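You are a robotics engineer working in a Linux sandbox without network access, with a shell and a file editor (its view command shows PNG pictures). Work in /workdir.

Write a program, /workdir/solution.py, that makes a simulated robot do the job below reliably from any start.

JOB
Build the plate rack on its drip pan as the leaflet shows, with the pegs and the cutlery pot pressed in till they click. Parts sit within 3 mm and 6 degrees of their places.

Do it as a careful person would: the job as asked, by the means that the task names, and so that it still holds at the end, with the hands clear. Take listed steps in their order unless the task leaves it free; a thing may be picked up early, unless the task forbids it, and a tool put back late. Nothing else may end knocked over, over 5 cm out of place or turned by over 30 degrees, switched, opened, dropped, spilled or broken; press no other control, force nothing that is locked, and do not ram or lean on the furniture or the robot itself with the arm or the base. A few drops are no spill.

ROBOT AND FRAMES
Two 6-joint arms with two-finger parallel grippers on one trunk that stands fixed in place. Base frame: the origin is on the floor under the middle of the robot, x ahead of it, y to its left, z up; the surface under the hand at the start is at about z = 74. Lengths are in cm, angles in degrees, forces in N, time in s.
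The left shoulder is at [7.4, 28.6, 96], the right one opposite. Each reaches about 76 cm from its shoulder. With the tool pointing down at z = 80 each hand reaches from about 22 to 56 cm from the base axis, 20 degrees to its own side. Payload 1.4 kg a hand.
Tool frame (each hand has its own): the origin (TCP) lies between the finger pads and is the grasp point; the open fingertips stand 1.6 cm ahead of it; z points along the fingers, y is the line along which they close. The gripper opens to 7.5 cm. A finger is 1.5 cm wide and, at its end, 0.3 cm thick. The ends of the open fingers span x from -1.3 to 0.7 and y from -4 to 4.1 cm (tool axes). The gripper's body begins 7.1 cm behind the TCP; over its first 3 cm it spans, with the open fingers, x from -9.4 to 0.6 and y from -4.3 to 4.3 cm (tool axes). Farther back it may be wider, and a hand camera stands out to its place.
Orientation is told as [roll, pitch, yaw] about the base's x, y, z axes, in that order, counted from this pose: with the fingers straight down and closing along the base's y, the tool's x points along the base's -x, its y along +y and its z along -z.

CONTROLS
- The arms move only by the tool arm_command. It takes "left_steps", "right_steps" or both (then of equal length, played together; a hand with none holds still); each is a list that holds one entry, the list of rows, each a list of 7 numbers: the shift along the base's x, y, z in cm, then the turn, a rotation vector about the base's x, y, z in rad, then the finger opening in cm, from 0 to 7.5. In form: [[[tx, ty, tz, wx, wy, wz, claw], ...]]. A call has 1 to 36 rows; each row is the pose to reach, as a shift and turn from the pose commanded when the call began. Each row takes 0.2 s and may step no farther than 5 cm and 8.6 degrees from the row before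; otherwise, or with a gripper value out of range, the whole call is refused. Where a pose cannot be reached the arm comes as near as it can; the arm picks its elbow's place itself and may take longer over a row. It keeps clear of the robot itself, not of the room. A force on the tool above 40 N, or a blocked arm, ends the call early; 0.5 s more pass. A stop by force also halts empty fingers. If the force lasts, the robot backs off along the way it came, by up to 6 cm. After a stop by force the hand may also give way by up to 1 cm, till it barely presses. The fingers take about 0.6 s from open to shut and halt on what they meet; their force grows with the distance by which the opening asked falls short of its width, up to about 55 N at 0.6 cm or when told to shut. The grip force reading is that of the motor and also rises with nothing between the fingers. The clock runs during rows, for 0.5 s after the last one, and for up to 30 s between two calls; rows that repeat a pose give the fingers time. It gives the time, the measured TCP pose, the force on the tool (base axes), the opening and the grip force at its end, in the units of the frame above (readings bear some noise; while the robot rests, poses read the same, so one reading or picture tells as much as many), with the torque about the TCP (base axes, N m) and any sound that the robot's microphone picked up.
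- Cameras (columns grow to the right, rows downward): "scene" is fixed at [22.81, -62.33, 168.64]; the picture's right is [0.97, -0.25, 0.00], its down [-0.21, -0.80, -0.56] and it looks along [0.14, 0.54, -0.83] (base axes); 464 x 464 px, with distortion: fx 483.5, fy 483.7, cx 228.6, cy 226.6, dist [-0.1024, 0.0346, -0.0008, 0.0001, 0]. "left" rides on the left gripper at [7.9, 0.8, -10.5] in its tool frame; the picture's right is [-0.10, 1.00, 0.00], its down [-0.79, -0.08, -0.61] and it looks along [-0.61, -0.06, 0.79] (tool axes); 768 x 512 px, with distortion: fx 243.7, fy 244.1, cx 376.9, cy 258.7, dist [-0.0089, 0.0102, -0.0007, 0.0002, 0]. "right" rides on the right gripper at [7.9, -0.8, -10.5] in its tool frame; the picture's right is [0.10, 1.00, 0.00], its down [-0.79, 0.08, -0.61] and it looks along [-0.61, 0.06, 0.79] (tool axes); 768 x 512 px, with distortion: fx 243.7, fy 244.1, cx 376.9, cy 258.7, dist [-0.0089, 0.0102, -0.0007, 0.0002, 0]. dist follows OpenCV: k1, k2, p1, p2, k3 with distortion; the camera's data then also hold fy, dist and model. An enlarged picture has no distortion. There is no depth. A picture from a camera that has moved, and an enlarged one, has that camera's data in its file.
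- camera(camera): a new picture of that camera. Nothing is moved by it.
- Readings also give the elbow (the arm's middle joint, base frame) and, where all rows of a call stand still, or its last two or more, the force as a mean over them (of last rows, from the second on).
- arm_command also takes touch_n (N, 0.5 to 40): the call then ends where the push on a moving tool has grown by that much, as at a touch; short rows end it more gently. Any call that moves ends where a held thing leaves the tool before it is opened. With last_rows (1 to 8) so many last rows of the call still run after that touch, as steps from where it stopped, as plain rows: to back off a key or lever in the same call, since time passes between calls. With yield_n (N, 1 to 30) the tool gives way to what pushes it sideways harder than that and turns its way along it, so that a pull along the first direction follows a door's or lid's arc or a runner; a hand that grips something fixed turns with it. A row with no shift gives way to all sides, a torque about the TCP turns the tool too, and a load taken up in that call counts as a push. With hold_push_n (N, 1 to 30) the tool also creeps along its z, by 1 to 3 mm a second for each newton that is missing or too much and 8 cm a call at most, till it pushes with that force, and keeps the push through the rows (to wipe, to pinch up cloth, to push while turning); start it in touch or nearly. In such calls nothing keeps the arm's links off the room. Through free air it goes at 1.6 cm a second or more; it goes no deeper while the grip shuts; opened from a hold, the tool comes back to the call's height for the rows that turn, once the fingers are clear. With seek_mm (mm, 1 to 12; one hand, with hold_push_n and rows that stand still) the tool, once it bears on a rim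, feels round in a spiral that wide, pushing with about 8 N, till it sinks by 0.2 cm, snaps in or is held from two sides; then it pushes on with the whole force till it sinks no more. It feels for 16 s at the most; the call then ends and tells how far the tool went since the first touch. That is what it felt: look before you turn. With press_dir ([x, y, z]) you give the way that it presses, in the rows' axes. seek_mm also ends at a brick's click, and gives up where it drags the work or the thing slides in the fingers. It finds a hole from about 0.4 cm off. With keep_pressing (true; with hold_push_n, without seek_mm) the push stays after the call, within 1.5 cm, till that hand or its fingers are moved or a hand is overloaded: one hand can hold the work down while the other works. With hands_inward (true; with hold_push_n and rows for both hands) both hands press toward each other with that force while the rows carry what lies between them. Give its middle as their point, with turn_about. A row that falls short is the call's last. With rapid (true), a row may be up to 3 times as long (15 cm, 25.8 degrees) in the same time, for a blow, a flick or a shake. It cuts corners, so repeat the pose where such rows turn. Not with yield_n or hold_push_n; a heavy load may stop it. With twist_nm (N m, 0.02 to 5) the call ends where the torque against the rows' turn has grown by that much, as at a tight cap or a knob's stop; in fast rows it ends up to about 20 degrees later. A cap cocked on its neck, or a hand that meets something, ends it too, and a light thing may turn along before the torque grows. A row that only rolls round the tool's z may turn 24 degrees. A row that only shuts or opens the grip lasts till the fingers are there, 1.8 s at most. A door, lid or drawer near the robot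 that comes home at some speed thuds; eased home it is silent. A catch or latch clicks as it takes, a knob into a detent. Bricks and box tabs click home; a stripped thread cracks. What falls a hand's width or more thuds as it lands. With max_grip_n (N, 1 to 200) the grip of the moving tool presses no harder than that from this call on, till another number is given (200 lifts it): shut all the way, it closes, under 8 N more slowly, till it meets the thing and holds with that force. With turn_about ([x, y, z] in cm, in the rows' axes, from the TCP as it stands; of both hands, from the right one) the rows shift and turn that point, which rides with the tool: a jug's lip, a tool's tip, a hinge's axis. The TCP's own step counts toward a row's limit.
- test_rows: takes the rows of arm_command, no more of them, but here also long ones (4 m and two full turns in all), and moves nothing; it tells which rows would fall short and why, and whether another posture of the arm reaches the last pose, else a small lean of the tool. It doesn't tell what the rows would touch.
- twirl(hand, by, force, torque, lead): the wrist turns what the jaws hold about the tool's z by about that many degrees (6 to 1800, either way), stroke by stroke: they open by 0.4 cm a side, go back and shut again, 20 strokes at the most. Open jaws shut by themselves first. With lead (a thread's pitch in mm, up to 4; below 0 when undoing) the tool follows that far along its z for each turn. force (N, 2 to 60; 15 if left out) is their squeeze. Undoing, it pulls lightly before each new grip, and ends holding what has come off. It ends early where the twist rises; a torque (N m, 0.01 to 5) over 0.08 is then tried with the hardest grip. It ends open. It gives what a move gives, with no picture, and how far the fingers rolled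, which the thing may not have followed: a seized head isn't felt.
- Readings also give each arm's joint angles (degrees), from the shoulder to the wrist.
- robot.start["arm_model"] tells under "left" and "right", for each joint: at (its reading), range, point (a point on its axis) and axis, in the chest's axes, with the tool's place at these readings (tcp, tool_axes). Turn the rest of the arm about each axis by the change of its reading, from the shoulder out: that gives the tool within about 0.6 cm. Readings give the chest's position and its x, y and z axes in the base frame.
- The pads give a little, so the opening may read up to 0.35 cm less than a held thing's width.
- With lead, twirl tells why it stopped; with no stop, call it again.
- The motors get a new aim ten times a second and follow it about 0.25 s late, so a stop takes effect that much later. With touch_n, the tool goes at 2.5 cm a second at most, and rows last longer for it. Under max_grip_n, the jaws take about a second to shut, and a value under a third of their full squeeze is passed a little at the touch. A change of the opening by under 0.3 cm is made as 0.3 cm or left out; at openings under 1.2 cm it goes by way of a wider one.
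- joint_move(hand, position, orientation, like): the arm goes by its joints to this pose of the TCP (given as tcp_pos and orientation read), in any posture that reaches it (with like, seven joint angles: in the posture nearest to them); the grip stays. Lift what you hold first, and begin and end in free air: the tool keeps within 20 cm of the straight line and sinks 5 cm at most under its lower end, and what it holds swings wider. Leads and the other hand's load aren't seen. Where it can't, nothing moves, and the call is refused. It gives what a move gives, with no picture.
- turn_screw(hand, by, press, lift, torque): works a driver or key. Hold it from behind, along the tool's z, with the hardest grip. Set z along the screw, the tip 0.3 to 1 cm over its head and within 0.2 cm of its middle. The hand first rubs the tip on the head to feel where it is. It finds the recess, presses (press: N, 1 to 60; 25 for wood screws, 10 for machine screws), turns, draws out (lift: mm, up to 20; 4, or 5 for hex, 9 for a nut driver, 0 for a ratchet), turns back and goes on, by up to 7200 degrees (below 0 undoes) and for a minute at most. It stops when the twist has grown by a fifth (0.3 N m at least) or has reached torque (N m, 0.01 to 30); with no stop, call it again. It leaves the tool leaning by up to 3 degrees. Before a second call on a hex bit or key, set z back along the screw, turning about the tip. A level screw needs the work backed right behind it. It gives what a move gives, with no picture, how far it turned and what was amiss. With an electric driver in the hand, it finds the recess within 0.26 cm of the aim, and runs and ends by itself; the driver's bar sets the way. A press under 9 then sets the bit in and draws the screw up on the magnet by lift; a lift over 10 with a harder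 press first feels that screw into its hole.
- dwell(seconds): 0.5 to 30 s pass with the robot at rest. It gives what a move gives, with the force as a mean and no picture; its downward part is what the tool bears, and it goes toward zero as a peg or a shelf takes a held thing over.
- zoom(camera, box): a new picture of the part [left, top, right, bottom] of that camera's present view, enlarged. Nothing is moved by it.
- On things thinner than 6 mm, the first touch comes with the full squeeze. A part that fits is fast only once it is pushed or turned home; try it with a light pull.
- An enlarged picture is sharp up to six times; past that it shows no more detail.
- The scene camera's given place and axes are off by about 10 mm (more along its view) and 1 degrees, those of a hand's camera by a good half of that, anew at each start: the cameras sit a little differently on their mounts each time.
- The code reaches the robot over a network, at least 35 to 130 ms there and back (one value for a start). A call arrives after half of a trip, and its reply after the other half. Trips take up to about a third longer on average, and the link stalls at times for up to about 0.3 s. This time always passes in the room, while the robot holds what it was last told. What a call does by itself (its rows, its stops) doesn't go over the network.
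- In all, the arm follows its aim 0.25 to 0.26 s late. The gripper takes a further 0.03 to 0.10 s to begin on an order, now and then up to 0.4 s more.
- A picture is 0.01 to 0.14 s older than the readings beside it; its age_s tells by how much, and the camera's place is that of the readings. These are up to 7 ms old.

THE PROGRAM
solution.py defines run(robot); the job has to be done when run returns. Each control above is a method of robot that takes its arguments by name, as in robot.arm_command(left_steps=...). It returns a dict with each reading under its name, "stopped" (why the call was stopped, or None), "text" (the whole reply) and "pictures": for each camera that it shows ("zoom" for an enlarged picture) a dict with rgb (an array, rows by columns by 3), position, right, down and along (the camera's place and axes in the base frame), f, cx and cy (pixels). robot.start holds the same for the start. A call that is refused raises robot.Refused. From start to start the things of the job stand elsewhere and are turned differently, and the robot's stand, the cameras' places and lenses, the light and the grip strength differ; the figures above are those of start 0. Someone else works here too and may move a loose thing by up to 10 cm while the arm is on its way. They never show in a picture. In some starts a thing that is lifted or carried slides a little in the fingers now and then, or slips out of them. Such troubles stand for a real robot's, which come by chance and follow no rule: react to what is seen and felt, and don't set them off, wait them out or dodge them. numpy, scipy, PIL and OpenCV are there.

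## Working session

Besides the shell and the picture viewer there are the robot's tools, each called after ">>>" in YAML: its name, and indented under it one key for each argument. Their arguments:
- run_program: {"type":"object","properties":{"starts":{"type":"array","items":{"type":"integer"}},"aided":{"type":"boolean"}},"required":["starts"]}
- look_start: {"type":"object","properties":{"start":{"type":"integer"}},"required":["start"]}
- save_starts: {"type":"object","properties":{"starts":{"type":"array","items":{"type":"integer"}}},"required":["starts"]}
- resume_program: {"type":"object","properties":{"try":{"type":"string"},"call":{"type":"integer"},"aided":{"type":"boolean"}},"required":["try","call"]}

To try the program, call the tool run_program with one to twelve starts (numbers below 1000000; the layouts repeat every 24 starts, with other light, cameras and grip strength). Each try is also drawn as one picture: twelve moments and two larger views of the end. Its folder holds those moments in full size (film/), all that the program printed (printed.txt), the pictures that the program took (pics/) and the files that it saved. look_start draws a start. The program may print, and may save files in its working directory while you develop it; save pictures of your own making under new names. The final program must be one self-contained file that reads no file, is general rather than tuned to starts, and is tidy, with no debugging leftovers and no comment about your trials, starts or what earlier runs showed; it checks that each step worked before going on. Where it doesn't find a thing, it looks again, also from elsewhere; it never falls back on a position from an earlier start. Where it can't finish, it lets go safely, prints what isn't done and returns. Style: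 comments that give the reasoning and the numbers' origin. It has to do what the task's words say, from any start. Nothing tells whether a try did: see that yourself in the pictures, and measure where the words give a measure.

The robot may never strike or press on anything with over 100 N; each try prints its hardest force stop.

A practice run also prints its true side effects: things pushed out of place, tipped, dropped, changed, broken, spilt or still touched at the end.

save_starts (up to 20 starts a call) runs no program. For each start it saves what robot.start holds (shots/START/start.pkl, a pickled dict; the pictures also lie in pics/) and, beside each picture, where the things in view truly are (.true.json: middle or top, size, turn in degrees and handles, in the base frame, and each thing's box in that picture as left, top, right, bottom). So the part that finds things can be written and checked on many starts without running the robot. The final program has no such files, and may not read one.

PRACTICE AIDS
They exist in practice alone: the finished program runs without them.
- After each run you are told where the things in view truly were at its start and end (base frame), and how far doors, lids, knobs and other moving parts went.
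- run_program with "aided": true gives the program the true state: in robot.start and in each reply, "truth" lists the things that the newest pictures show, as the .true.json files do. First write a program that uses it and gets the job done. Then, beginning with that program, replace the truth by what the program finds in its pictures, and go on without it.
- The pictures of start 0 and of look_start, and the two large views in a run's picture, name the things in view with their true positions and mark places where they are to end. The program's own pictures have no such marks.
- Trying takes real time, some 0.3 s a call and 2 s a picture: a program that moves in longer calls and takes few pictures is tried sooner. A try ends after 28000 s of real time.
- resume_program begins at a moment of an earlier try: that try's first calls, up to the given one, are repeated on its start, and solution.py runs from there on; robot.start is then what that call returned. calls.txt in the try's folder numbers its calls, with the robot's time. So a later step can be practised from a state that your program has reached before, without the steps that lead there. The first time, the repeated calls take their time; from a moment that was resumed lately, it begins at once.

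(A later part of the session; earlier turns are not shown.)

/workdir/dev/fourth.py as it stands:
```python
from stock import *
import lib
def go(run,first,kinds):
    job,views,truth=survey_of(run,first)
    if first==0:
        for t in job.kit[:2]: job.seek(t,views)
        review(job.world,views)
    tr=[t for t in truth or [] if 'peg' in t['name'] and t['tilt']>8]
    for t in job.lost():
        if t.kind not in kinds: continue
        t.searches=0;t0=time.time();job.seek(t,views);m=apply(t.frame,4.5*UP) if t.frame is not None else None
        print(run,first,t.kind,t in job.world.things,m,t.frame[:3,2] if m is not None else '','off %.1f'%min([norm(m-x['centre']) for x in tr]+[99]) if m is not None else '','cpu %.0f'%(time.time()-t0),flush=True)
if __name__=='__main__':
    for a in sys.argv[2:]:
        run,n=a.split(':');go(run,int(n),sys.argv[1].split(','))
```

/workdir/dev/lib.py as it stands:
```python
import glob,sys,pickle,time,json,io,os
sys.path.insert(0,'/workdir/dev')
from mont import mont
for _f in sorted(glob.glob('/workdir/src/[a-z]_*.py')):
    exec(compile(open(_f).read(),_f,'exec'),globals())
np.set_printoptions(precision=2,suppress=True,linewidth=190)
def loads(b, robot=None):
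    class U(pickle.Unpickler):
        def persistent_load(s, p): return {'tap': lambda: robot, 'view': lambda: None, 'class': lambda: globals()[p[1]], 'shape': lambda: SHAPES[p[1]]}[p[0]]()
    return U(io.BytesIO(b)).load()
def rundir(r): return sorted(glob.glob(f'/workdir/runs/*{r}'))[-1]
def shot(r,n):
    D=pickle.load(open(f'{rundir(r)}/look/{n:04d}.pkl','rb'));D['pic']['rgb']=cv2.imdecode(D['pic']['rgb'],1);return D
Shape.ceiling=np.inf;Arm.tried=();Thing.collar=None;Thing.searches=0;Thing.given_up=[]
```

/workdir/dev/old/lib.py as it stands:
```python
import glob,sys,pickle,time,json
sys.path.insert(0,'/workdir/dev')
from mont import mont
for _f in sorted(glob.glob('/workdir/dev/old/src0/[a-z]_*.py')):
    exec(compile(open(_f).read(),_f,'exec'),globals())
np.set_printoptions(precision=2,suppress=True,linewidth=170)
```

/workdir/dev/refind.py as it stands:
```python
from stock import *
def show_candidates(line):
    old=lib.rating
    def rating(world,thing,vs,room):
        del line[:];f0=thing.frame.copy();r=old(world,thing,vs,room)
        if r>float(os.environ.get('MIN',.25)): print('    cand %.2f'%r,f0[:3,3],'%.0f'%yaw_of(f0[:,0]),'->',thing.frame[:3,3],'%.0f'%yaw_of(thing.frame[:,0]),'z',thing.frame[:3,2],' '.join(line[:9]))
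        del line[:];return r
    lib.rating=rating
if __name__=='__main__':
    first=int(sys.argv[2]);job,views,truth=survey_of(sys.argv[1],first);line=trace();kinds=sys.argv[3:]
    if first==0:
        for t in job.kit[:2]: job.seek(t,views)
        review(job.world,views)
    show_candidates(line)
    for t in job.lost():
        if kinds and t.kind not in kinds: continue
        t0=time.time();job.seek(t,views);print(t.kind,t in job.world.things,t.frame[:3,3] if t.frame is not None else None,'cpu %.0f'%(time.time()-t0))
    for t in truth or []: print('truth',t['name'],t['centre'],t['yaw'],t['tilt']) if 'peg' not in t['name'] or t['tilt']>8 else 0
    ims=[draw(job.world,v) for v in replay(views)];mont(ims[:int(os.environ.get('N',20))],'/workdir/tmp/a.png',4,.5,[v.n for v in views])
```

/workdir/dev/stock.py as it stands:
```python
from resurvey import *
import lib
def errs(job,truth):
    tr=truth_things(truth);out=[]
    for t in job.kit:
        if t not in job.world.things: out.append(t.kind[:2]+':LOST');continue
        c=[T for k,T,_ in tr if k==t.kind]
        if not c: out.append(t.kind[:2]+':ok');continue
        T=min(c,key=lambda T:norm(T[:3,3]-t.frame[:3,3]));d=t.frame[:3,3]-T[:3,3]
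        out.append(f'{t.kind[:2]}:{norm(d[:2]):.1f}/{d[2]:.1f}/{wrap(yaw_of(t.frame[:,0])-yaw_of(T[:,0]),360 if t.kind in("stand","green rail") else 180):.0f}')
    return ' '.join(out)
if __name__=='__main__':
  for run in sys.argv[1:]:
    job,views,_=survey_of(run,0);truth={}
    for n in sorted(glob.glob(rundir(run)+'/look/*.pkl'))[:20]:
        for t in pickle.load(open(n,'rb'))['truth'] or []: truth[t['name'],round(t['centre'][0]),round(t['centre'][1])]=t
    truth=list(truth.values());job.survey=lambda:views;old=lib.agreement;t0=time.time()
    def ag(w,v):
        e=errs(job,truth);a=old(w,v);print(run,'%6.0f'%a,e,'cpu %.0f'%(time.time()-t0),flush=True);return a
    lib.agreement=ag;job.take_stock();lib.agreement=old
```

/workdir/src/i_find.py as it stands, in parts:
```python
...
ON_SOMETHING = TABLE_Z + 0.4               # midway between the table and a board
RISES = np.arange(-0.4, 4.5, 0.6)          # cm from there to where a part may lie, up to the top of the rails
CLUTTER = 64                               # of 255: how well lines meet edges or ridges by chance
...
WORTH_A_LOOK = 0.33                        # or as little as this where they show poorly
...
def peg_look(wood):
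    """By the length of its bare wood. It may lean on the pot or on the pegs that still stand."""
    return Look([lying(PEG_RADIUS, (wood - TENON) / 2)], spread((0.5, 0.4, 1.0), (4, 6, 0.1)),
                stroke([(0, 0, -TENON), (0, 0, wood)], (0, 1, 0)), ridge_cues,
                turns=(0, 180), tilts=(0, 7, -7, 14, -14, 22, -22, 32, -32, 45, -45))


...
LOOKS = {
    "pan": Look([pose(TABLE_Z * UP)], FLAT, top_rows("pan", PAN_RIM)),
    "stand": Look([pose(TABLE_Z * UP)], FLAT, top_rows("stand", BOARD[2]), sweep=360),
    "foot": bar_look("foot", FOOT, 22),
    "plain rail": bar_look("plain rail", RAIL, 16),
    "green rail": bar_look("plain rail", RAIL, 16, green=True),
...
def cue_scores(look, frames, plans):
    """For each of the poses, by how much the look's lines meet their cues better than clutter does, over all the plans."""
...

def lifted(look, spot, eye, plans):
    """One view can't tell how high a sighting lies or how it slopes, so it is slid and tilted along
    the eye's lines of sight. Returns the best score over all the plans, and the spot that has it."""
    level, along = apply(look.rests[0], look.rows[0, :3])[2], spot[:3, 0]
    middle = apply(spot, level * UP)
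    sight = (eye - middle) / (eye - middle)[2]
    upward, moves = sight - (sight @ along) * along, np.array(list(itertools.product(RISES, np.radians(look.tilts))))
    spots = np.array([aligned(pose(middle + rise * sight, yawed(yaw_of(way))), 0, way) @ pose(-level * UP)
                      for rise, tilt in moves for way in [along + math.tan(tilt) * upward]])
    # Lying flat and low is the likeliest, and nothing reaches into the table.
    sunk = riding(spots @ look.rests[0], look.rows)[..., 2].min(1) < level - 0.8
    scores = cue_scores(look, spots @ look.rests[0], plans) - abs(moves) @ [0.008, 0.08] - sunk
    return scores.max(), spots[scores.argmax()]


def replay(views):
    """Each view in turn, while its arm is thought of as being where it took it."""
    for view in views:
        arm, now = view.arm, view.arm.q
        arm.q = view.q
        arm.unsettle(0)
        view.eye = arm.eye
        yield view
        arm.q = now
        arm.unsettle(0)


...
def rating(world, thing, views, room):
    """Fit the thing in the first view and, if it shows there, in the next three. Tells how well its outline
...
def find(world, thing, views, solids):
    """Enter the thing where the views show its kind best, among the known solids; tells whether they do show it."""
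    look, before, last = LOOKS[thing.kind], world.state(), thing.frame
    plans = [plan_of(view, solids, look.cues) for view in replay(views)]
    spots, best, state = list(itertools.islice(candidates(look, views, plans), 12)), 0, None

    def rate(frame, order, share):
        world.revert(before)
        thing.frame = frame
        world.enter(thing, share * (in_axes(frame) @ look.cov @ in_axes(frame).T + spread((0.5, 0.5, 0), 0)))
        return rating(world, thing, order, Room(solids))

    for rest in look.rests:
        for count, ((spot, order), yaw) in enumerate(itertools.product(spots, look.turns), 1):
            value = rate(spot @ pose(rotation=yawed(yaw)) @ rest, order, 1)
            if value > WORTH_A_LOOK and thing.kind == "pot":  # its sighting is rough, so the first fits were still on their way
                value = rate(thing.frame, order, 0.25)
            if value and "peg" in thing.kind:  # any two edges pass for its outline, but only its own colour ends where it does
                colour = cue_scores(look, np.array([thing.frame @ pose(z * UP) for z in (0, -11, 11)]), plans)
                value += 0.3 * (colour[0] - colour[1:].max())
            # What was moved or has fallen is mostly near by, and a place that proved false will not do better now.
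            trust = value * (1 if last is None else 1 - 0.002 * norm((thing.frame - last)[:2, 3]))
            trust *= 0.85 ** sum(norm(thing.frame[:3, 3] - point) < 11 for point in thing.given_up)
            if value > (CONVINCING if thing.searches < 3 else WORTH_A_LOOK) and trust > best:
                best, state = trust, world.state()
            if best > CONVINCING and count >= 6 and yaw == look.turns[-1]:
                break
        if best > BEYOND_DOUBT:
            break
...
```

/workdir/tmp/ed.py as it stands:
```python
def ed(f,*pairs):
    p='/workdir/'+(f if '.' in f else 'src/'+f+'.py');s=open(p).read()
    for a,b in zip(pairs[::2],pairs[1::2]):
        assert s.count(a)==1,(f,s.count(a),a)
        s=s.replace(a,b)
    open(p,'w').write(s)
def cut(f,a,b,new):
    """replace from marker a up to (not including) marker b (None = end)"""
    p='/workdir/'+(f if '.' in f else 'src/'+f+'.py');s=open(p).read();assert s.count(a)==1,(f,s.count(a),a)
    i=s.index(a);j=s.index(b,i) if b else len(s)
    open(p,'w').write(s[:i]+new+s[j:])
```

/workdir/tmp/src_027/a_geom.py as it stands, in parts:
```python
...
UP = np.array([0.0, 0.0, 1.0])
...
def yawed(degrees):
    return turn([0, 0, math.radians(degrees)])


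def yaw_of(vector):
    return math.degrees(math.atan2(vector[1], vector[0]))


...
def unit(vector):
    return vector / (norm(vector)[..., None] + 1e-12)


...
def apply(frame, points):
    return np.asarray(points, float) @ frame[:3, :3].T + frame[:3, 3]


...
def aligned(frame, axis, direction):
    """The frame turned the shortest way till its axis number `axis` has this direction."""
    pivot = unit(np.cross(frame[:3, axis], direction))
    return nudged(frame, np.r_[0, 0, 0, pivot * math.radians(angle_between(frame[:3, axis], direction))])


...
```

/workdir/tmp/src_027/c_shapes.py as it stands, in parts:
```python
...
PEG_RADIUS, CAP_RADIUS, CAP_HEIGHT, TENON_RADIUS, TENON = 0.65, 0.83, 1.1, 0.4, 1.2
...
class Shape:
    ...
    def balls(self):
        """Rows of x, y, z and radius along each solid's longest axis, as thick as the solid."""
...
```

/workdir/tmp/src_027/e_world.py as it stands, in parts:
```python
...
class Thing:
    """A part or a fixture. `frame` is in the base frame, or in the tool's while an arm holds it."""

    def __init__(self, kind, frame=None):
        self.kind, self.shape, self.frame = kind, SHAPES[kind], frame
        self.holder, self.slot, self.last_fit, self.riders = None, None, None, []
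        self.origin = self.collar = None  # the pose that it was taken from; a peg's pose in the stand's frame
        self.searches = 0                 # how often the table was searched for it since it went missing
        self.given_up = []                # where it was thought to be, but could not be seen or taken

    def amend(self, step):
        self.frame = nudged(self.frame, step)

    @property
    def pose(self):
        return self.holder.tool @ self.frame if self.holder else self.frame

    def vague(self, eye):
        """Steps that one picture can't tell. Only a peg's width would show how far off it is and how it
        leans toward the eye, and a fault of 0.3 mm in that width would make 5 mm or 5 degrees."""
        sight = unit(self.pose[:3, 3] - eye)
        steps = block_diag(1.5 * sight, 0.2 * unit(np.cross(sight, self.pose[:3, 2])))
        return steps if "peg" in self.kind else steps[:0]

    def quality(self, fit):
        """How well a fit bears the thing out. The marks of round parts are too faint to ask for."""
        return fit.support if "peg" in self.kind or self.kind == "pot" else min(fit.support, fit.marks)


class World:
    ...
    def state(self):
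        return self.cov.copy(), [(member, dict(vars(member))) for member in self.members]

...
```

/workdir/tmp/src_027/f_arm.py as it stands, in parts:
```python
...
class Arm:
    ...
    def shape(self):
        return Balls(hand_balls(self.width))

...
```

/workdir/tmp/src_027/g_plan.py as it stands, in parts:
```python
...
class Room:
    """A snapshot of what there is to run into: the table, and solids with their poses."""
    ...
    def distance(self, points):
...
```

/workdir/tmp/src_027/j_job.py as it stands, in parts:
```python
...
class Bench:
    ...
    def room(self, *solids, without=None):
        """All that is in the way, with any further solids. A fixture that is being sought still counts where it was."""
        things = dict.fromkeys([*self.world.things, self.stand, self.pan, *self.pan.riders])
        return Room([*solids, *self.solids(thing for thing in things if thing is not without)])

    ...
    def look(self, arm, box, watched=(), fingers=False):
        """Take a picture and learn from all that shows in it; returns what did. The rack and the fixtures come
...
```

```bash
cd /workdir/tmp; export OMP_NUM_THREADS=1 OPENBLAS_NUM_THREADS=1; cat > e57.py <<'EOF'
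from ed import *
cut('i_find','def lifted(look, spot, eye, plans):','def replay(views):','''def lifted(look, spot, eye, plans):
    """One view can't tell how high a sighting lies or how it slopes, so it is slid and tilted along
    the eye's lines of sight. Returns the best score over all the plans, and the spot that has it."""
    points, along = apply(look.rests[0], look.rows[:, :3]), spot[:3, 0]
    level, middle = points[0, 2], apply(spot, points[0, 2] * UP)
    sight = (eye - middle) / (eye - middle)[2]
    upward, moves = sight - (sight @ along) * along, np.array(list(itertools.product(RISES, np.radians(look.tilts))))
    ways = unit(np.outer(np.cos(moves[:, 1]), along) + np.outer(np.sin(moves[:, 1]), upward))
    rises = moves[:, 0] + abs(ways[:, 2]) * points[:, 0].max()
    spots = np.array([aligned(pose(middle + rise * sight, yawed(yaw_of(way))), 0, way) @ pose(-level * UP)
                      for rise, way in zip(rises, ways)])
    scores = cue_scores(look, spots @ look.rests[0], plans) - abs(moves) @ [0.008, 0.08]  # low and flat is the likeliest
    return scores.max(), spots[scores.argmax()]


''')
ed('i_find','''RISES = np.arange(-0.4, 4.5, 0.6)          # cm from there to where a part may lie, up to the top of the rails''',
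'''RISES = np.arange(-0.4, 4.5, 0.6)          # cm from there to where a part's lower end may lie, up to the top of the rails''',
'''    """By the length of its bare wood. It may lean on the pot or on the pegs that still stand."""''',
'''    """By the length of its bare wood. It may lean on other things, or even have come to stand on its end."""''',
'''                turns=(0, 180), tilts=(0, 7, -7, 14, -14, 22, -22, 32, -32, 45, -45))''',
'''                turns=(0, 180), tilts=(0, 7, -7, 14, -14, 22, -22, 32, -32, 45, -45, 60, -60, 75, -75, 90))''')
EOF
python e57.py; cat > reg.sh <<'EOF'
cd /workdir/dev; export OMP_NUM_THREADS=1 OPENBLAS_NUM_THREADS=1; L=$(cat ../tmp/L.txt); S=$(cat ../tmp/S.txt)
python fourth.py "long peg" $(echo $L | cut -d' ' -f1-14) > ../tmp/new1.txt 2>&1 &
python fourth.py "long peg" $(echo $L | cut -d' ' -f15-) > ../tmp/new2.txt 2>&1; python fourth.py "short peg" $S >> ../tmp/new2.txt 2>&1; wait
paste <(cat ../tmp/new1.txt ../tmp/new2.txt) <(cat ../tmp/base1.txt ../tmp/base2.txt | cut -d' ' -f5-)
EOF
bash reg.sh
```

```text
023_start33 201 long peg True [ 50.63 -24.57  78.42] [ 0.85  0.34 -0.4 ] off 2.2 cpu 7	True [ 52.81 -23.66  77.7 ] [ 0.83  0.35 -0.44] off 0.8 cpu 10
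024_start72 441 long peg True [ 42.58 -25.67  76.22] [-0.38  0.91  0.15] off 0.4 cpu 6	True [ 42.63 -25.72  76.03] [-0.38  0.91  0.15] off 0.5 cpu 6
024_start76 435 long peg True [49.41 -1.32 76.42] [0.04 0.98 0.21] off 0.4 cpu 7	True [49.41 -1.29 76.39] [0.04 0.98 0.21] off 0.4 cpu 8
024_start76 702 long peg True [ 47.17 -11.16  75.6 ] [ 0.67 -0.74 -0.03] off 0.2 cpu 8	True [ 46.4  -10.24  75.08] [ 0.65 -0.76  0.  ] off 1.2 cpu 10
024_start78 502 long peg True [ 57.12 -12.82  75.72] [-0.28  0.95  0.1 ] off 1.3 cpu 9	True [ 57.63 -13.76  75.72] [-0.31  0.95  0.08] off 0.5 cpu 8
024_start78 547 long peg True [ 57.79 -13.38  75.87] [ 0.37 -0.92 -0.09] off 0.7 cpu 14	True [ 57.91 -13.54  75.71] [-0.33  0.94  0.06] off 0.6 cpu 14
024_start79 863 long peg True [ 55.16 -27.81  74.87] [ 0.95  0.28 -0.15] off 0.8 cpu 8	True [ 55.19 -28.26  74.12] [ 0.93  0.19 -0.3 ] off 1.5 cpu 9
024_start80 288 long peg True [ 56.99 -37.13  74.58] [ 0.02 -0.98 -0.19] off 0.8 cpu 8	True [ 56.67 -36.72  75.03] [-0.21 -0.98  0.04] off 0.4 cpu 7
024_start81 627 long peg True [ 56.2  -12.66  74.02] [ 0.53  0.81 -0.24] off 2.2 cpu 12	True [ 54.95 -14.06  74.92] [ 0.39  0.92 -0.06] off 0.7 cpu 7
024_start82 440 long peg True [ 47.09 -20.64  78.28] [-0.09  0.84  0.53] off 1.0 cpu 11	True [ 47.19 -20.57  78.11] [-0.08  0.85  0.52] off 0.9 cpu 9
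026_start110 473 long peg True [ 56.48 -23.31  74.66] [-0.63 -0.77  0.08] off 99.0 cpu 11	True [ 55.34 -24.34  75.71] [ 0.63  0.77 -0.09] off 99.0 cpu 9
027_start112 478 long peg True [ 54.34 -19.29  75.29] [ 0.09  1.   -0.02] off 99.0 cpu 12	True [ 54.43 -19.25  75.19] [ 0.09  1.   -0.01] off 99.0 cpu 8
027_start114 343 long peg True [51.2  -6.3  75.69] [-0. -1.  0.] off 99.0 cpu 10	True [51.19 -6.11 75.61] [-0.02 -1.    0.03] off 99.0 cpu 7
027_start115 432 long peg True [ 45.72 -23.06  80.44] [ 0. -0.  1.] off 99.0 cpu 7	False [ 48.47 -22.75  80.59] [-0.    0.01  1.  ] off 99.0 cpu 7
027_start115 497 long peg True [ 45.82 -23.05  80.41] [-0.  0.  1.] off 99.0 cpu 6	False [ 48.55 -22.78  80.57] [ 0. -0.  1.] off 99.0 cpu 9
027_start120 369 long peg True [ 36.7  -15.    75.05] [-0.36  0.93 -0.09] off 99.0 cpu 6	True [ 36.72 -15.04  75.07] [-0.36  0.93 -0.09] off 99.0 cpu 8
027_start121 497 long peg True [44.76  0.62 81.02] [-0.3   0.52  0.8 ] off 99.0 cpu 7	True [48.65  7.06 75.12] [ 0.32  0.92 -0.24] off 99.0 cpu 9
027_start121 645 long peg True [45.03 -0.34 79.71] [-0.31  0.52  0.79] off 99.0 cpu 6	True [25.82 41.27 74.15] [-0.01  1.   -0.08] off 99.0 cpu 9
027_start121 712 long peg True [44.81 -0.44 79.89] [-0.29  0.57  0.77] off 99.0 cpu 7	False [ 53.22 -10.38  80.57] [-0.  0.  1.] off 99.0 cpu 10
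027_start122 330 long peg True [49.66 -8.45 75.3 ] [ 0.1  -0.99 -0.06] off 99.0 cpu 11	True [49.42 -9.93 75.7 ] [-0.09  0.99  0.05] off 99.0 cpu 8
027_start123 254 long peg True [ 50.78 -24.94  74.95] [-0.99  0.11 -0.01] off 99.0 cpu 10	True [ 50.78 -25.    74.88] [-0.99  0.11 -0.01] off 99.0 cpu 9
027_start123 444 long peg True [52.98 -2.44 78.79] [-0.18  0.98  0.01] off 99.0 cpu 11	True [52.92 -2.41 78.86] [-0.16  0.99 -0.03] off 99.0 cpu 9
024_start73 616 short peg True [39.75 -6.26 75.42] [ 0.08  1.   -0.  ] off 2.7 cpu 9	True [39.76 -6.29 75.41] [ 0.08  1.   -0.  ] off 2.6 cpu 7
027_start116 623 short peg True [38.81  4.23 75.15] [-0.05 -1.    0.03] off 99.0 cpu 9	True [39.13  8.24 74.71] [ 0.09  0.99 -0.13] off 99.0 cpu 8
027_start117 940 short peg True [46.32 26.62 77.27] [-0.17  0.95  0.26] off 99.0 cpu 8	False [ 47.18 -12.69  80.57] [-0.    0.01  1.  ] off 99.0 cpu 7
027_start117 1042 short peg True [45.86 14.14 75.29] [-0.02  1.   -0.07] off 99.0 cpu 7	True [46.45 14.88 75.07] [ 0.13  0.97 -0.22] off 99.0 cpu 7
027_start119 514 short peg True [ 38.51 -13.56  75.55] [-0.4   0.92  0.02] off 99.0 cpu 8	True [ 38.56 -13.55  75.64] [-0.4   0.92  0.04] off 99.0 cpu 6
027_start119 556 short peg True [38.91 -4.97 74.74] [ 0.23  0.96 -0.13] off 99.0 cpu 9	True [38.94 -4.96 74.78] [ 0.23  0.96 -0.14] off 99.0 cpu 5
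027_start120 599 short peg True [ 42.86 -31.08  75.38] [0.99 0.1  0.01] off 99.0 cpu 9	True [ 42.96 -31.13  75.45] [0.99 0.1  0.02] off 99.0 cpu 6
```

```bash
cd /workdir/tmp; cat new1.txt > base1.txt; cat new2.txt > base2.txt; cat > e58.py <<'EOF'
from ed import *
ed('i_find','''            if value > WORTH_A_LOOK and thing.kind == "pot":  # its sighting is rough, so the first fits were still on their way
''','''            if value > WORTH_A_LOOK and thing.is_round:  # its sighting is rough, so the first fits were still on their way
''')
ed('e_world','''        self.holder, self.slot, self.last_fit, self.riders = None, None, None, []
''','''        self.holder, self.slot, self.last_fit, self.riders = None, None, None, []
''','''    def vague(self, eye):''','''    @property
    def is_round(self):
        return "peg" in self.kind or self.kind == "pot"

    def vague(self, eye):''','''fit.support if "peg" in self.kind or self.kind == "pot" else''','''fit.support if self.is_round else''')
EOF
python e58.py; bash reg.sh
```

```text
023_start33 201 long peg True [ 53.07 -23.56  77.38] [-0.83 -0.32  0.45] off 1.0 cpu 14	True [ 50.63 -24.57  78.42] [ 0.85  0.34 -0.4 ] off 2.2 cpu 7
024_start72 441 long peg True [ 42.66 -25.77  76.16] [-0.38  0.91  0.15] off 0.5 cpu 8	True [ 42.58 -25.67  76.22] [-0.38  0.91  0.15] off 0.4 cpu 6
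024_start76 435 long peg True [49.31 -1.45 76.45] [0.02 0.97 0.24] off 0.6 cpu 11	True [49.41 -1.32 76.42] [0.04 0.98 0.21] off 0.4 cpu 7
024_start76 702 long peg True [ 46.28 -10.51  75.06] [-0.66  0.75 -0.05] off 1.2 cpu 10	True [ 47.17 -11.16  75.6 ] [ 0.67 -0.74 -0.03] off 0.2 cpu 8
024_start78 502 long peg True [ 57.59 -13.89  75.73] [-0.33  0.94  0.1 ] off 0.5 cpu 10	True [ 57.12 -12.82  75.72] [-0.28  0.95  0.1 ] off 1.3 cpu 9
024_start78 547 long peg True [ 57.86 -13.42  75.74] [ 0.37 -0.92 -0.11] off 0.7 cpu 21	True [ 57.79 -13.38  75.87] [ 0.37 -0.92 -0.09] off 0.7 cpu 14
024_start79 863 long peg True [ 55.46 -27.8   75.09] [ 0.96  0.28 -0.1 ] off 0.9 cpu 12	True [ 55.16 -27.81  74.87] [ 0.95  0.28 -0.15] off 0.8 cpu 8
024_start80 288 long peg True [ 56.6  -36.74  75.3 ] [0.26 0.97 0.01] off 0.3 cpu 7	True [ 56.99 -37.13  74.58] [ 0.02 -0.98 -0.19] off 0.8 cpu 8
024_start81 627 long peg True [ 54.95 -13.94  74.55] [0.31 0.95 0.  ] off 1.0 cpu 13	True [ 56.2  -12.66  74.02] [ 0.53  0.81 -0.24] off 2.2 cpu 12
024_start82 440 long peg True [ 47.16 -20.63  78.15] [-0.08  0.85  0.53] off 0.9 cpu 11	True [ 47.09 -20.64  78.28] [-0.09  0.84  0.53] off 1.0 cpu 11
026_start110 473 long peg True [ 55.29 -24.34  75.78] [ 0.63  0.77 -0.1 ] off 99.0 cpu 13	True [ 56.48 -23.31  74.66] [-0.63 -0.77  0.08] off 99.0 cpu 11
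027_start112 478 long peg True [ 54.5  -19.11  75.04] [ 0.08  1.   -0.01] off 99.0 cpu 13	True [ 54.34 -19.29  75.29] [ 0.09  1.   -0.02] off 99.0 cpu 12
027_start114 343 long peg True [51.65 -6.21 75.08] [ 0.09 -0.99 -0.12] off 99.0 cpu 11	True [51.2  -6.3  75.69] [-0. -1.  0.] off 99.0 cpu 10
027_start115 432 long peg True [ 45.73 -23.07  80.43] [-0. -0.  1.] off 99.0 cpu 6	True [ 45.72 -23.06  80.44] [ 0. -0.  1.] off 99.0 cpu 7
027_start115 497 long peg True [ 45.8  -23.05  80.42] [-0.  0.  1.] off 99.0 cpu 10	True [ 45.82 -23.05  80.41] [-0.  0.  1.] off 99.0 cpu 6
027_start120 369 long peg True [ 36.69 -15.03  75.08] [-0.36  0.93 -0.09] off 99.0 cpu 9	True [ 36.7  -15.    75.05] [-0.36  0.93 -0.09] off 99.0 cpu 6
027_start121 497 long peg True [45.09 -0.4  79.81] [-0.29  0.53  0.79] off 99.0 cpu 13	True [44.76  0.62 81.02] [-0.3   0.52  0.8 ] off 99.0 cpu 7
027_start121 645 long peg True [45.43 -0.62 79.01] [-0.31  0.52  0.8 ] off 99.0 cpu 7	True [45.03 -0.34 79.71] [-0.31  0.52  0.79] off 99.0 cpu 6
027_start121 712 long peg True [44.88 -0.49 79.81] [-0.29  0.56  0.78] off 99.0 cpu 12	True [44.81 -0.44 79.89] [-0.29  0.57  0.77] off 99.0 cpu 7
027_start122 330 long peg True [49.41 -9.92 75.74] [-0.1   0.99  0.06] off 99.0 cpu 13	True [49.66 -8.45 75.3 ] [ 0.1  -0.99 -0.06] off 99.0 cpu 11
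027_start123 254 long peg True [ 50.42 -24.82  74.28] [ 0.97 -0.09 -0.22] off 99.0 cpu 9	True [ 50.78 -24.94  74.95] [-0.99  0.11 -0.01] off 99.0 cpu 10
027_start123 444 long peg True [52.85 -2.54 78.95] [-0.18  0.98  0.01] off 99.0 cpu 11	True [52.98 -2.44 78.79] [-0.18  0.98  0.01] off 99.0 cpu 11
024_start73 616 short peg True [39.74 -6.22 75.46] [0.08 1.   0.  ] off 2.7 cpu 8	True [39.75 -6.26 75.42] [ 0.08  1.   -0.  ] off 2.7 cpu 9
027_start116 623 short peg True [38.8   4.32 75.06] [-0.05 -1.    0.02] off 99.0 cpu 7	True [38.81  4.23 75.15] [-0.05 -1.    0.03] off 99.0 cpu 9
027_start117 940 short peg True [56.35 31.15 73.97] [ 0.99 -0.07 -0.09] off 99.0 cpu 9	True [46.32 26.62 77.27] [-0.17  0.95  0.26] off 99.0 cpu 8
027_start117 1042 short peg True [45.61  7.18 74.53] [ 0.04 -0.98 -0.2 ] off 99.0 cpu 11	True [45.86 14.14 75.29] [-0.02  1.   -0.07] off 99.0 cpu 7
027_start119 514 short peg True [ 38.58 -13.57  75.47] [-0.39  0.92  0.01] off 99.0 cpu 10	True [ 38.51 -13.56  75.55] [-0.4   0.92  0.02] off 99.0 cpu 8
027_start119 556 short peg True [38.88 -4.98 75.  ] [ 0.23  0.96 -0.13] off 99.0 cpu 8	True [38.91 -4.97 74.74] [ 0.23  0.96 -0.13] off 99.0 cpu 9
027_start120 599 short peg True [ 42.97 -31.11  75.42] [0.99 0.1  0.02] off 99.0 cpu 10	True [ 42.86 -31.08  75.38] [0.99 0.1  0.01] off 99.0 cpu 9
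```

```bash
cd /workdir/tmp; sed -n 1,45p ../src/g_plan.py; cat new1.txt > base1.txt; cat new2.txt > base2.txt; cat > e59.py <<'EOF'
from ed import *
ed('i_find','''                value += 0.3 * (colour[0] - colour[1:].max())
''','''                sunk = PEG_RADIUS / 2 - room.distance(apply(thing.frame, thing.shape.balls()[:, :3])).min()
                value += 0.3 * (colour[0] - colour[1:].max()) - 0.1 * max(0, sunk)
''','''        return rating(world, thing, order, Room(solids))''','''        return rating(world, thing, order, room)''',
'''    look, before, last = LOOKS[thing.kind], world.state(), thing.frame
''','''    look, before, last, room = LOOKS[thing.kind], world.state(), thing.frame, Room(solids)
''')
EOF
python e59.py; bash reg.sh
```

```text
# ---------------------------------------------------------------------------------------------
# Keeping clear
# ---------------------------------------------------------------------------------------------

FAR = 4.0         # cm of clearance beyond which more makes no difference
LINK = 4.0        # radius of the wrist's motors and the forearm
CRUISE = 8.0      # cm over the table: above anything that may lie there unnoticed


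def link_points(linkage, tools):
    """For each tool pose, points in the wrist's motors and the forearm."""
    _, joint, axis = linkage.chain(linkage.joints(tools))
    return np.stack([joint[:, 4] + 7 * axis[:, 4], joint[:, 3], 0.8 * joint[:, 3] + 0.2 * joint[:, 2]], 1)


def arm_solid(arm, tool, opening):
    """An arm as something for the other one to keep clear of, with the pose of that solid."""
    links = apply(inv(tool), link_points(arm.linkage, tool[None])[0])
    return Balls(np.r_[hand_balls(opening), np.c_[links, [LINK] * len(links)]]), tool


def riding(tools, balls):
    """The middles of balls that ride with the tool, for each tool pose."""
    return balls[:, :3] @ np.swapaxes(tools[..., :3, :3], -1, -2) + tools[..., None, :3, 3]


def nearness(solid, tools, balls):
    """For each tool pose: how near the balls that ride with the tool come to the solid."""
    def least(some):
        return (solid.distance(riding(some, balls).reshape(-1, 3)).reshape(len(some), -1) - balls[:, 3]).min(1)
    return piecewise(least, tools)


class Room:
    """A snapshot of what there is to run into: the table, and solids with their poses."""

    def __init__(self, solids):
        self.solids = [(solid, inv(frame)) for solid, frame in solids]

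    def distance(self, points):
        flat = points.reshape(-1, 3)
        out = flat[:, 2] - TABLE_Z
        for solid, back in self.solids:
023_start33 201 long peg True [ 52.08 -23.95  77.9 ] [-0.83 -0.32  0.45] off 0.8 cpu 12	True [ 53.07 -23.56  77.38] [-0.83 -0.32  0.45] off 1.0 cpu 14
024_start72 441 long peg True [ 42.66 -25.77  76.16] [-0.38  0.91  0.15] off 0.5 cpu 7	True [ 42.66 -25.77  76.16] [-0.38  0.91  0.15] off 0.5 cpu 8
024_start76 435 long peg True [49.31 -1.45 76.45] [0.02 0.97 0.24] off 0.6 cpu 12	True [49.31 -1.45 76.45] [0.02 0.97 0.24] off 0.6 cpu 11
024_start76 702 long peg False [ 47.69 -20.11  80.58] [-0.03 -0.    1.  ] off 10.4 cpu 13	True [ 46.28 -10.51  75.06] [-0.66  0.75 -0.05] off 1.2 cpu 10
024_start78 502 long peg True [ 57.59 -13.89  75.73] [-0.33  0.94  0.1 ] off 0.5 cpu 12	True [ 57.59 -13.89  75.73] [-0.33  0.94  0.1 ] off 0.5 cpu 10
024_start78 547 long peg True [ 57.86 -13.42  75.74] [ 0.37 -0.92 -0.11] off 0.7 cpu 17	True [ 57.86 -13.42  75.74] [ 0.37 -0.92 -0.11] off 0.7 cpu 21
024_start79 863 long peg True [ 55.46 -27.8   75.09] [ 0.96  0.28 -0.1 ] off 0.9 cpu 10	True [ 55.46 -27.8   75.09] [ 0.96  0.28 -0.1 ] off 0.9 cpu 12
024_start80 288 long peg True [ 56.6  -36.74  75.3 ] [0.26 0.97 0.01] off 0.3 cpu 11	True [ 56.6  -36.74  75.3 ] [0.26 0.97 0.01] off 0.3 cpu 7
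024_start81 627 long peg False [ 51.91 -26.91  80.6 ] [ 0.   -0.01  1.  ] off 14.5 cpu 14	True [ 54.95 -13.94  74.55] [0.31 0.95 0.  ] off 1.0 cpu 13
024_start82 440 long peg True [ 47.16 -20.63  78.15] [-0.08  0.85  0.53] off 0.9 cpu 9	True [ 47.16 -20.63  78.15] [-0.08  0.85  0.53] off 0.9 cpu 11
026_start110 473 long peg True [ 55.29 -24.34  75.78] [ 0.63  0.77 -0.1 ] off 99.0 cpu 8	True [ 55.29 -24.34  75.78] [ 0.63  0.77 -0.1 ] off 99.0 cpu 13
027_start112 478 long peg True [ 53.73 -19.32  75.84] [-0.09 -1.    0.  ] off 99.0 cpu 12	True [ 54.5  -19.11  75.04] [ 0.08  1.   -0.01] off 99.0 cpu 13
027_start114 343 long peg True [51.65 -6.21 75.08] [ 0.09 -0.99 -0.12] off 99.0 cpu 11	True [51.65 -6.21 75.08] [ 0.09 -0.99 -0.12] off 99.0 cpu 11
027_start115 432 long peg True [ 45.73 -23.07  80.43] [-0. -0.  1.] off 99.0 cpu 10	True [ 45.73 -23.07  80.43] [-0. -0.  1.] off 99.0 cpu 6
027_start115 497 long peg True [ 45.8  -23.05  80.42] [-0.  0.  1.] off 99.0 cpu 7	True [ 45.8  -23.05  80.42] [-0.  0.  1.] off 99.0 cpu 10
027_start120 369 long peg True [ 36.69 -15.03  75.08] [-0.36  0.93 -0.09] off 99.0 cpu 9	True [ 36.69 -15.03  75.08] [-0.36  0.93 -0.09] off 99.0 cpu 9
027_start121 497 long peg True [45.09 -0.4  79.81] [-0.29  0.53  0.79] off 99.0 cpu 13	True [45.09 -0.4  79.81] [-0.29  0.53  0.79] off 99.0 cpu 13
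027_start121 645 long peg True [45.43 -0.62 79.01] [-0.31  0.52  0.8 ] off 99.0 cpu 12	True [45.43 -0.62 79.01] [-0.31  0.52  0.8 ] off 99.0 cpu 7
027_start121 712 long peg True [44.88 -0.49 79.81] [-0.29  0.56  0.78] off 99.0 cpu 12	True [44.88 -0.49 79.81] [-0.29  0.56  0.78] off 99.0 cpu 12
027_start122 330 long peg True [49.41 -9.92 75.74] [-0.1   0.99  0.06] off 99.0 cpu 12	True [49.41 -9.92 75.74] [-0.1   0.99  0.06] off 99.0 cpu 13
027_start123 254 long peg False [ 58.53 -28.54  80.57] [-0.   -0.05  1.  ] off 99.0 cpu 12	True [ 50.42 -24.82  74.28] [ 0.97 -0.09 -0.22] off 99.0 cpu 9
027_start123 444 long peg True [52.83 -2.45 79.  ] [-0.18  0.98 -0.  ] off 99.0 cpu 12	True [52.85 -2.54 78.95] [-0.18  0.98  0.01] off 99.0 cpu 11
024_start73 616 short peg True [39.74 -6.22 75.46] [0.08 1.   0.  ] off 2.7 cpu 9	True [39.74 -6.22 75.46] [0.08 1.   0.  ] off 2.7 cpu 8
027_start116 623 short peg True [38.8   4.32 75.06] [-0.05 -1.    0.02] off 99.0 cpu 7	True [38.8   4.32 75.06] [-0.05 -1.    0.02] off 99.0 cpu 7
027_start117 940 short peg False [ 47.21 -12.77  80.57] [ 0. -0.  1.] off 99.0 cpu 9	True [56.35 31.15 73.97] [ 0.99 -0.07 -0.09] off 99.0 cpu 9
027_start117 1042 short peg False [ 47.12 -12.8   80.61] [0. 0. 1.] off 99.0 cpu 10	True [45.61  7.18 74.53] [ 0.04 -0.98 -0.2 ] off 99.0 cpu 11
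027_start119 514 short peg True [ 38.58 -13.57  75.47] [-0.39  0.92  0.01] off 99.0 cpu 8	True [ 38.58 -13.57  75.47] [-0.39  0.92  0.01] off 99.0 cpu 10
027_start119 556 short peg True [38.88 -4.98 75.  ] [ 0.23  0.96 -0.13] off 99.0 cpu 9	True [38.88 -4.98 75.  ] [ 0.23  0.96 -0.13] off 99.0 cpu 8
027_start120 599 short peg True [ 42.97 -31.11  75.42] [0.99 0.1  0.02] off 99.0 cpu 7	True [ 42.97 -31.11  75.42] [0.99 0.1  0.02] off 99.0 cpu 10
```

```bash
cd /workdir/tmp; cat > e60.py <<'EOF'
from ed import *
ed('i_find','''                sunk = PEG_RADIUS / 2 - room.distance(apply(thing.frame, thing.shape.balls()[:, :3])).min()
                value += 0.3 * (colour[0] - colour[1:].max()) - 0.1 * max(0, sunk)
''','''                value += 0.3 * (colour[0] - colour[1:].max())
''','''        return rating(world, thing, order, room)''','''        return rating(world, thing, order, Room(solids))''',
'''    look, before, last, room = LOOKS[thing.kind], world.state(), thing.frame, Room(solids)
''','''    look, before, last = LOOKS[thing.kind], world.state(), thing.frame
''')
EOF
python e60.py; cd ../dev; export OMP_NUM_THREADS=1 OPENBLAS_NUM_THREADS=1; MIN=.33 python refind.py 027_start123 254 "long peg" | cut -c1-200;  MIN=.33 python refind.py 024_start81 627 "long peg" | cut -c1-200
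```

```text
    cand 0.45 [ 54.7  -25.57  75.85] 174 -> [ 55.24 -25.47  74.98] -6 z [-0.99  0.11 -0.01] 280r+46/37:0.65 284r+48/33:0.44 282r+65/60:0.15 274r+54/51:0.11 288r+45/30:0.15 276r+46/45:0.20 261l+56/50:0
    cand 0.37 [ 45.45 -24.6   75.85] -6 -> [ 45.99 -24.47  75.51] 173 z [ 0.99 -0.1  -0.14] 280r+39/42:0.61 284r+40/50:0.26 282r+51/33:0.20 274r+41/30:0.12 288r+36/35:0.07 276r+41/44:0.31 261l+37/45:0
    cand 0.37 [ 45.99 -24.47  75.51] 173 -> [ 46.  -24.4  75.3] 173 z [ 0.98 -0.09 -0.17] 280r+44/46:0.16 284r+42/42:0.32 282r+53/35:0.18 274r+38/34:0.06 288r+34/34:0.27 276r+40/45:0.13 261l+55/60:0.6
    cand 0.40 [ 54.69 -25.59  75.85] 174 -> [ 54.94 -25.31  75.22] -7 z [-0.99  0.1  -0.01] 282r+55/43:0.82 284r+43/26:0.19 280r+42/44:0.62 274r+51/42:0.49 288r+49/45:0.34 276r+39/36:0.34 261l+57/52:0
    cand 0.42 [ 54.94 -25.31  75.22] -7 -> [ 54.69 -25.25  75.06] -6 z [-0.99  0.09 -0.05] 282r+59/48:0.57 284r+45/43:0.26 280r+44/43:0.14 274r+44/39:0.20 288r-26/34:0.64 276r+44/44:0.34 261l+58/59:0.
    cand 0.41 [28.82 33.1  74.65] 90 -> [28.66 34.63 74.02] 90 z [-0.02  1.    0.01] 271l+42/39:1.65 276r+55/31:0.55 278r+61/42:0.17 274r+52/44:0.20
    cand 0.42 [28.66 34.63 74.02] 90 -> [28.65 34.76 73.94] 91 z [-0.02  1.    0.02] 271l+41/35:0.12 276r+55/37:0.15 278r+61/41:0.22 274r+52/44:0.22
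long peg True [ 54.69 -25.25  75.06] cpu 7
    cand 0.48 [ 52.89 -20.45  75.85] 69 -> [ 52.77 -18.36  75.49] -112 z [ 0.38  0.92 -0.05] 654r+57/45:1.72 650r+59/50:0.47 648r+57/50:1.10 656r+65/51:0.65 646r+56/46:0.23 660r+43/23:0.61 634l+56/41:
    cand 0.41 [ 52.77 -18.36  75.49] -112 -> [ 53.12 -18.26  74.93] -113 z [ 0.38  0.93 -0.02] 654r+46/41:0.39 650r+38/40:0.03 648r+49/54:0.34 656r+57/45:0.37 646r+49/35:0.19 660r+55/42:0.92 634l+52/3
    cand 0.40 [ 56.23 -11.77  75.85] -111 -> [ 55.91 -10.21  75.58] -104 z [-0.42 -0.91  0.06] 654r+39/50:1.77 650r-29/41:0.79 648r+47/52:0.13 656r+52/60:0.40 646r+55/26:0.19 660r-31/34:0.23 634l+44/3
    cand 0.42 [ 56.22 -11.77  75.85] -111 -> [ 55.42 -11.99  75.24] -118 z [-0.37 -0.93  0.01] 646r+50/55:1.36 654r+44/49:0.26 650r+39/50:0.28 648r+48/48:0.37 656r+46/42:0.32 660r+41/43:0.20 634l+49/5
    cand 0.37 [ 55.42 -11.99  75.24] -118 -> [ 55.32 -12.17  75.05] 77 z [-0.35 -0.94 -0.01] 646r+53/50:0.51 654r+43/39:0.28 650r+39/20:0.32 648r+52/52:0.46 656r+49/40:0.14 660r+39/34:0.37 634l+59/50:
    cand 0.45 [ 54.12 -17.96  75.85] 72 -> [ 53.3  -18.03  75.25] -108 z [ 0.36  0.93 -0.03] 638l+64/40:1.34 654r+54/38:0.34 650r+57/48:0.38 646r+56/47:0.40 656r+68/54:0.45 660r+49/41:0.46 634l+53/39:
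    cand 0.49 [ 53.3  -18.03  75.25] -108 -> [ 53.23 -18.14  75.21] -111 z [ 0.4   0.91 -0.07] 638l+67/51:0.65 654r+60/51:0.43 650r+56/48:0.16 646r+57/48:0.25 656r+74/74:0.45 660r+54/49:0.22 634l+56/4
    cand 0.40 [56.99 -9.12 75.85] -108 -> [56.77 -9.45 75.05] -109 z [-0.4  -0.92  0.04] 638l+60/57:1.30 654r+44/30:0.50 650r+39/43:0.60 646r+57/43:0.41 656r+58/52:0.20 660r+45/47:0.73 634l+50/47:0.26
    cand 0.38 [56.77 -9.45 75.05] -109 -> [56.63 -9.44 74.92] -85 z [-0.37 -0.93  0.  ] 638l+53/44:0.46 654r+48/36:0.46 650r+41/32:0.47 646r+65/65:0.23 656r+60/50:0.06 660r-33/28:0.57 634l+54/42:0.22 
long peg True [ 53.23 -18.14  75.21] cpu 9
truth drip pan [42.7, 13.4, 74.7] -13.0 0
truth rack foot [31.1, 16.0, 76.2] 167.0 0
truth rack foot [54.5, 10.8, 76.2] 167.0 0
truth plain rail [44.3, 20.0, 77.5] -13.0 0
truth plain rail [42.8, 13.4, 77.5] -13.0 0
truth green rail [41.3, 6.8, 77.5] -13.0 0
truth long peg [54.9, -13.7, 75.5] -20.0 90
```

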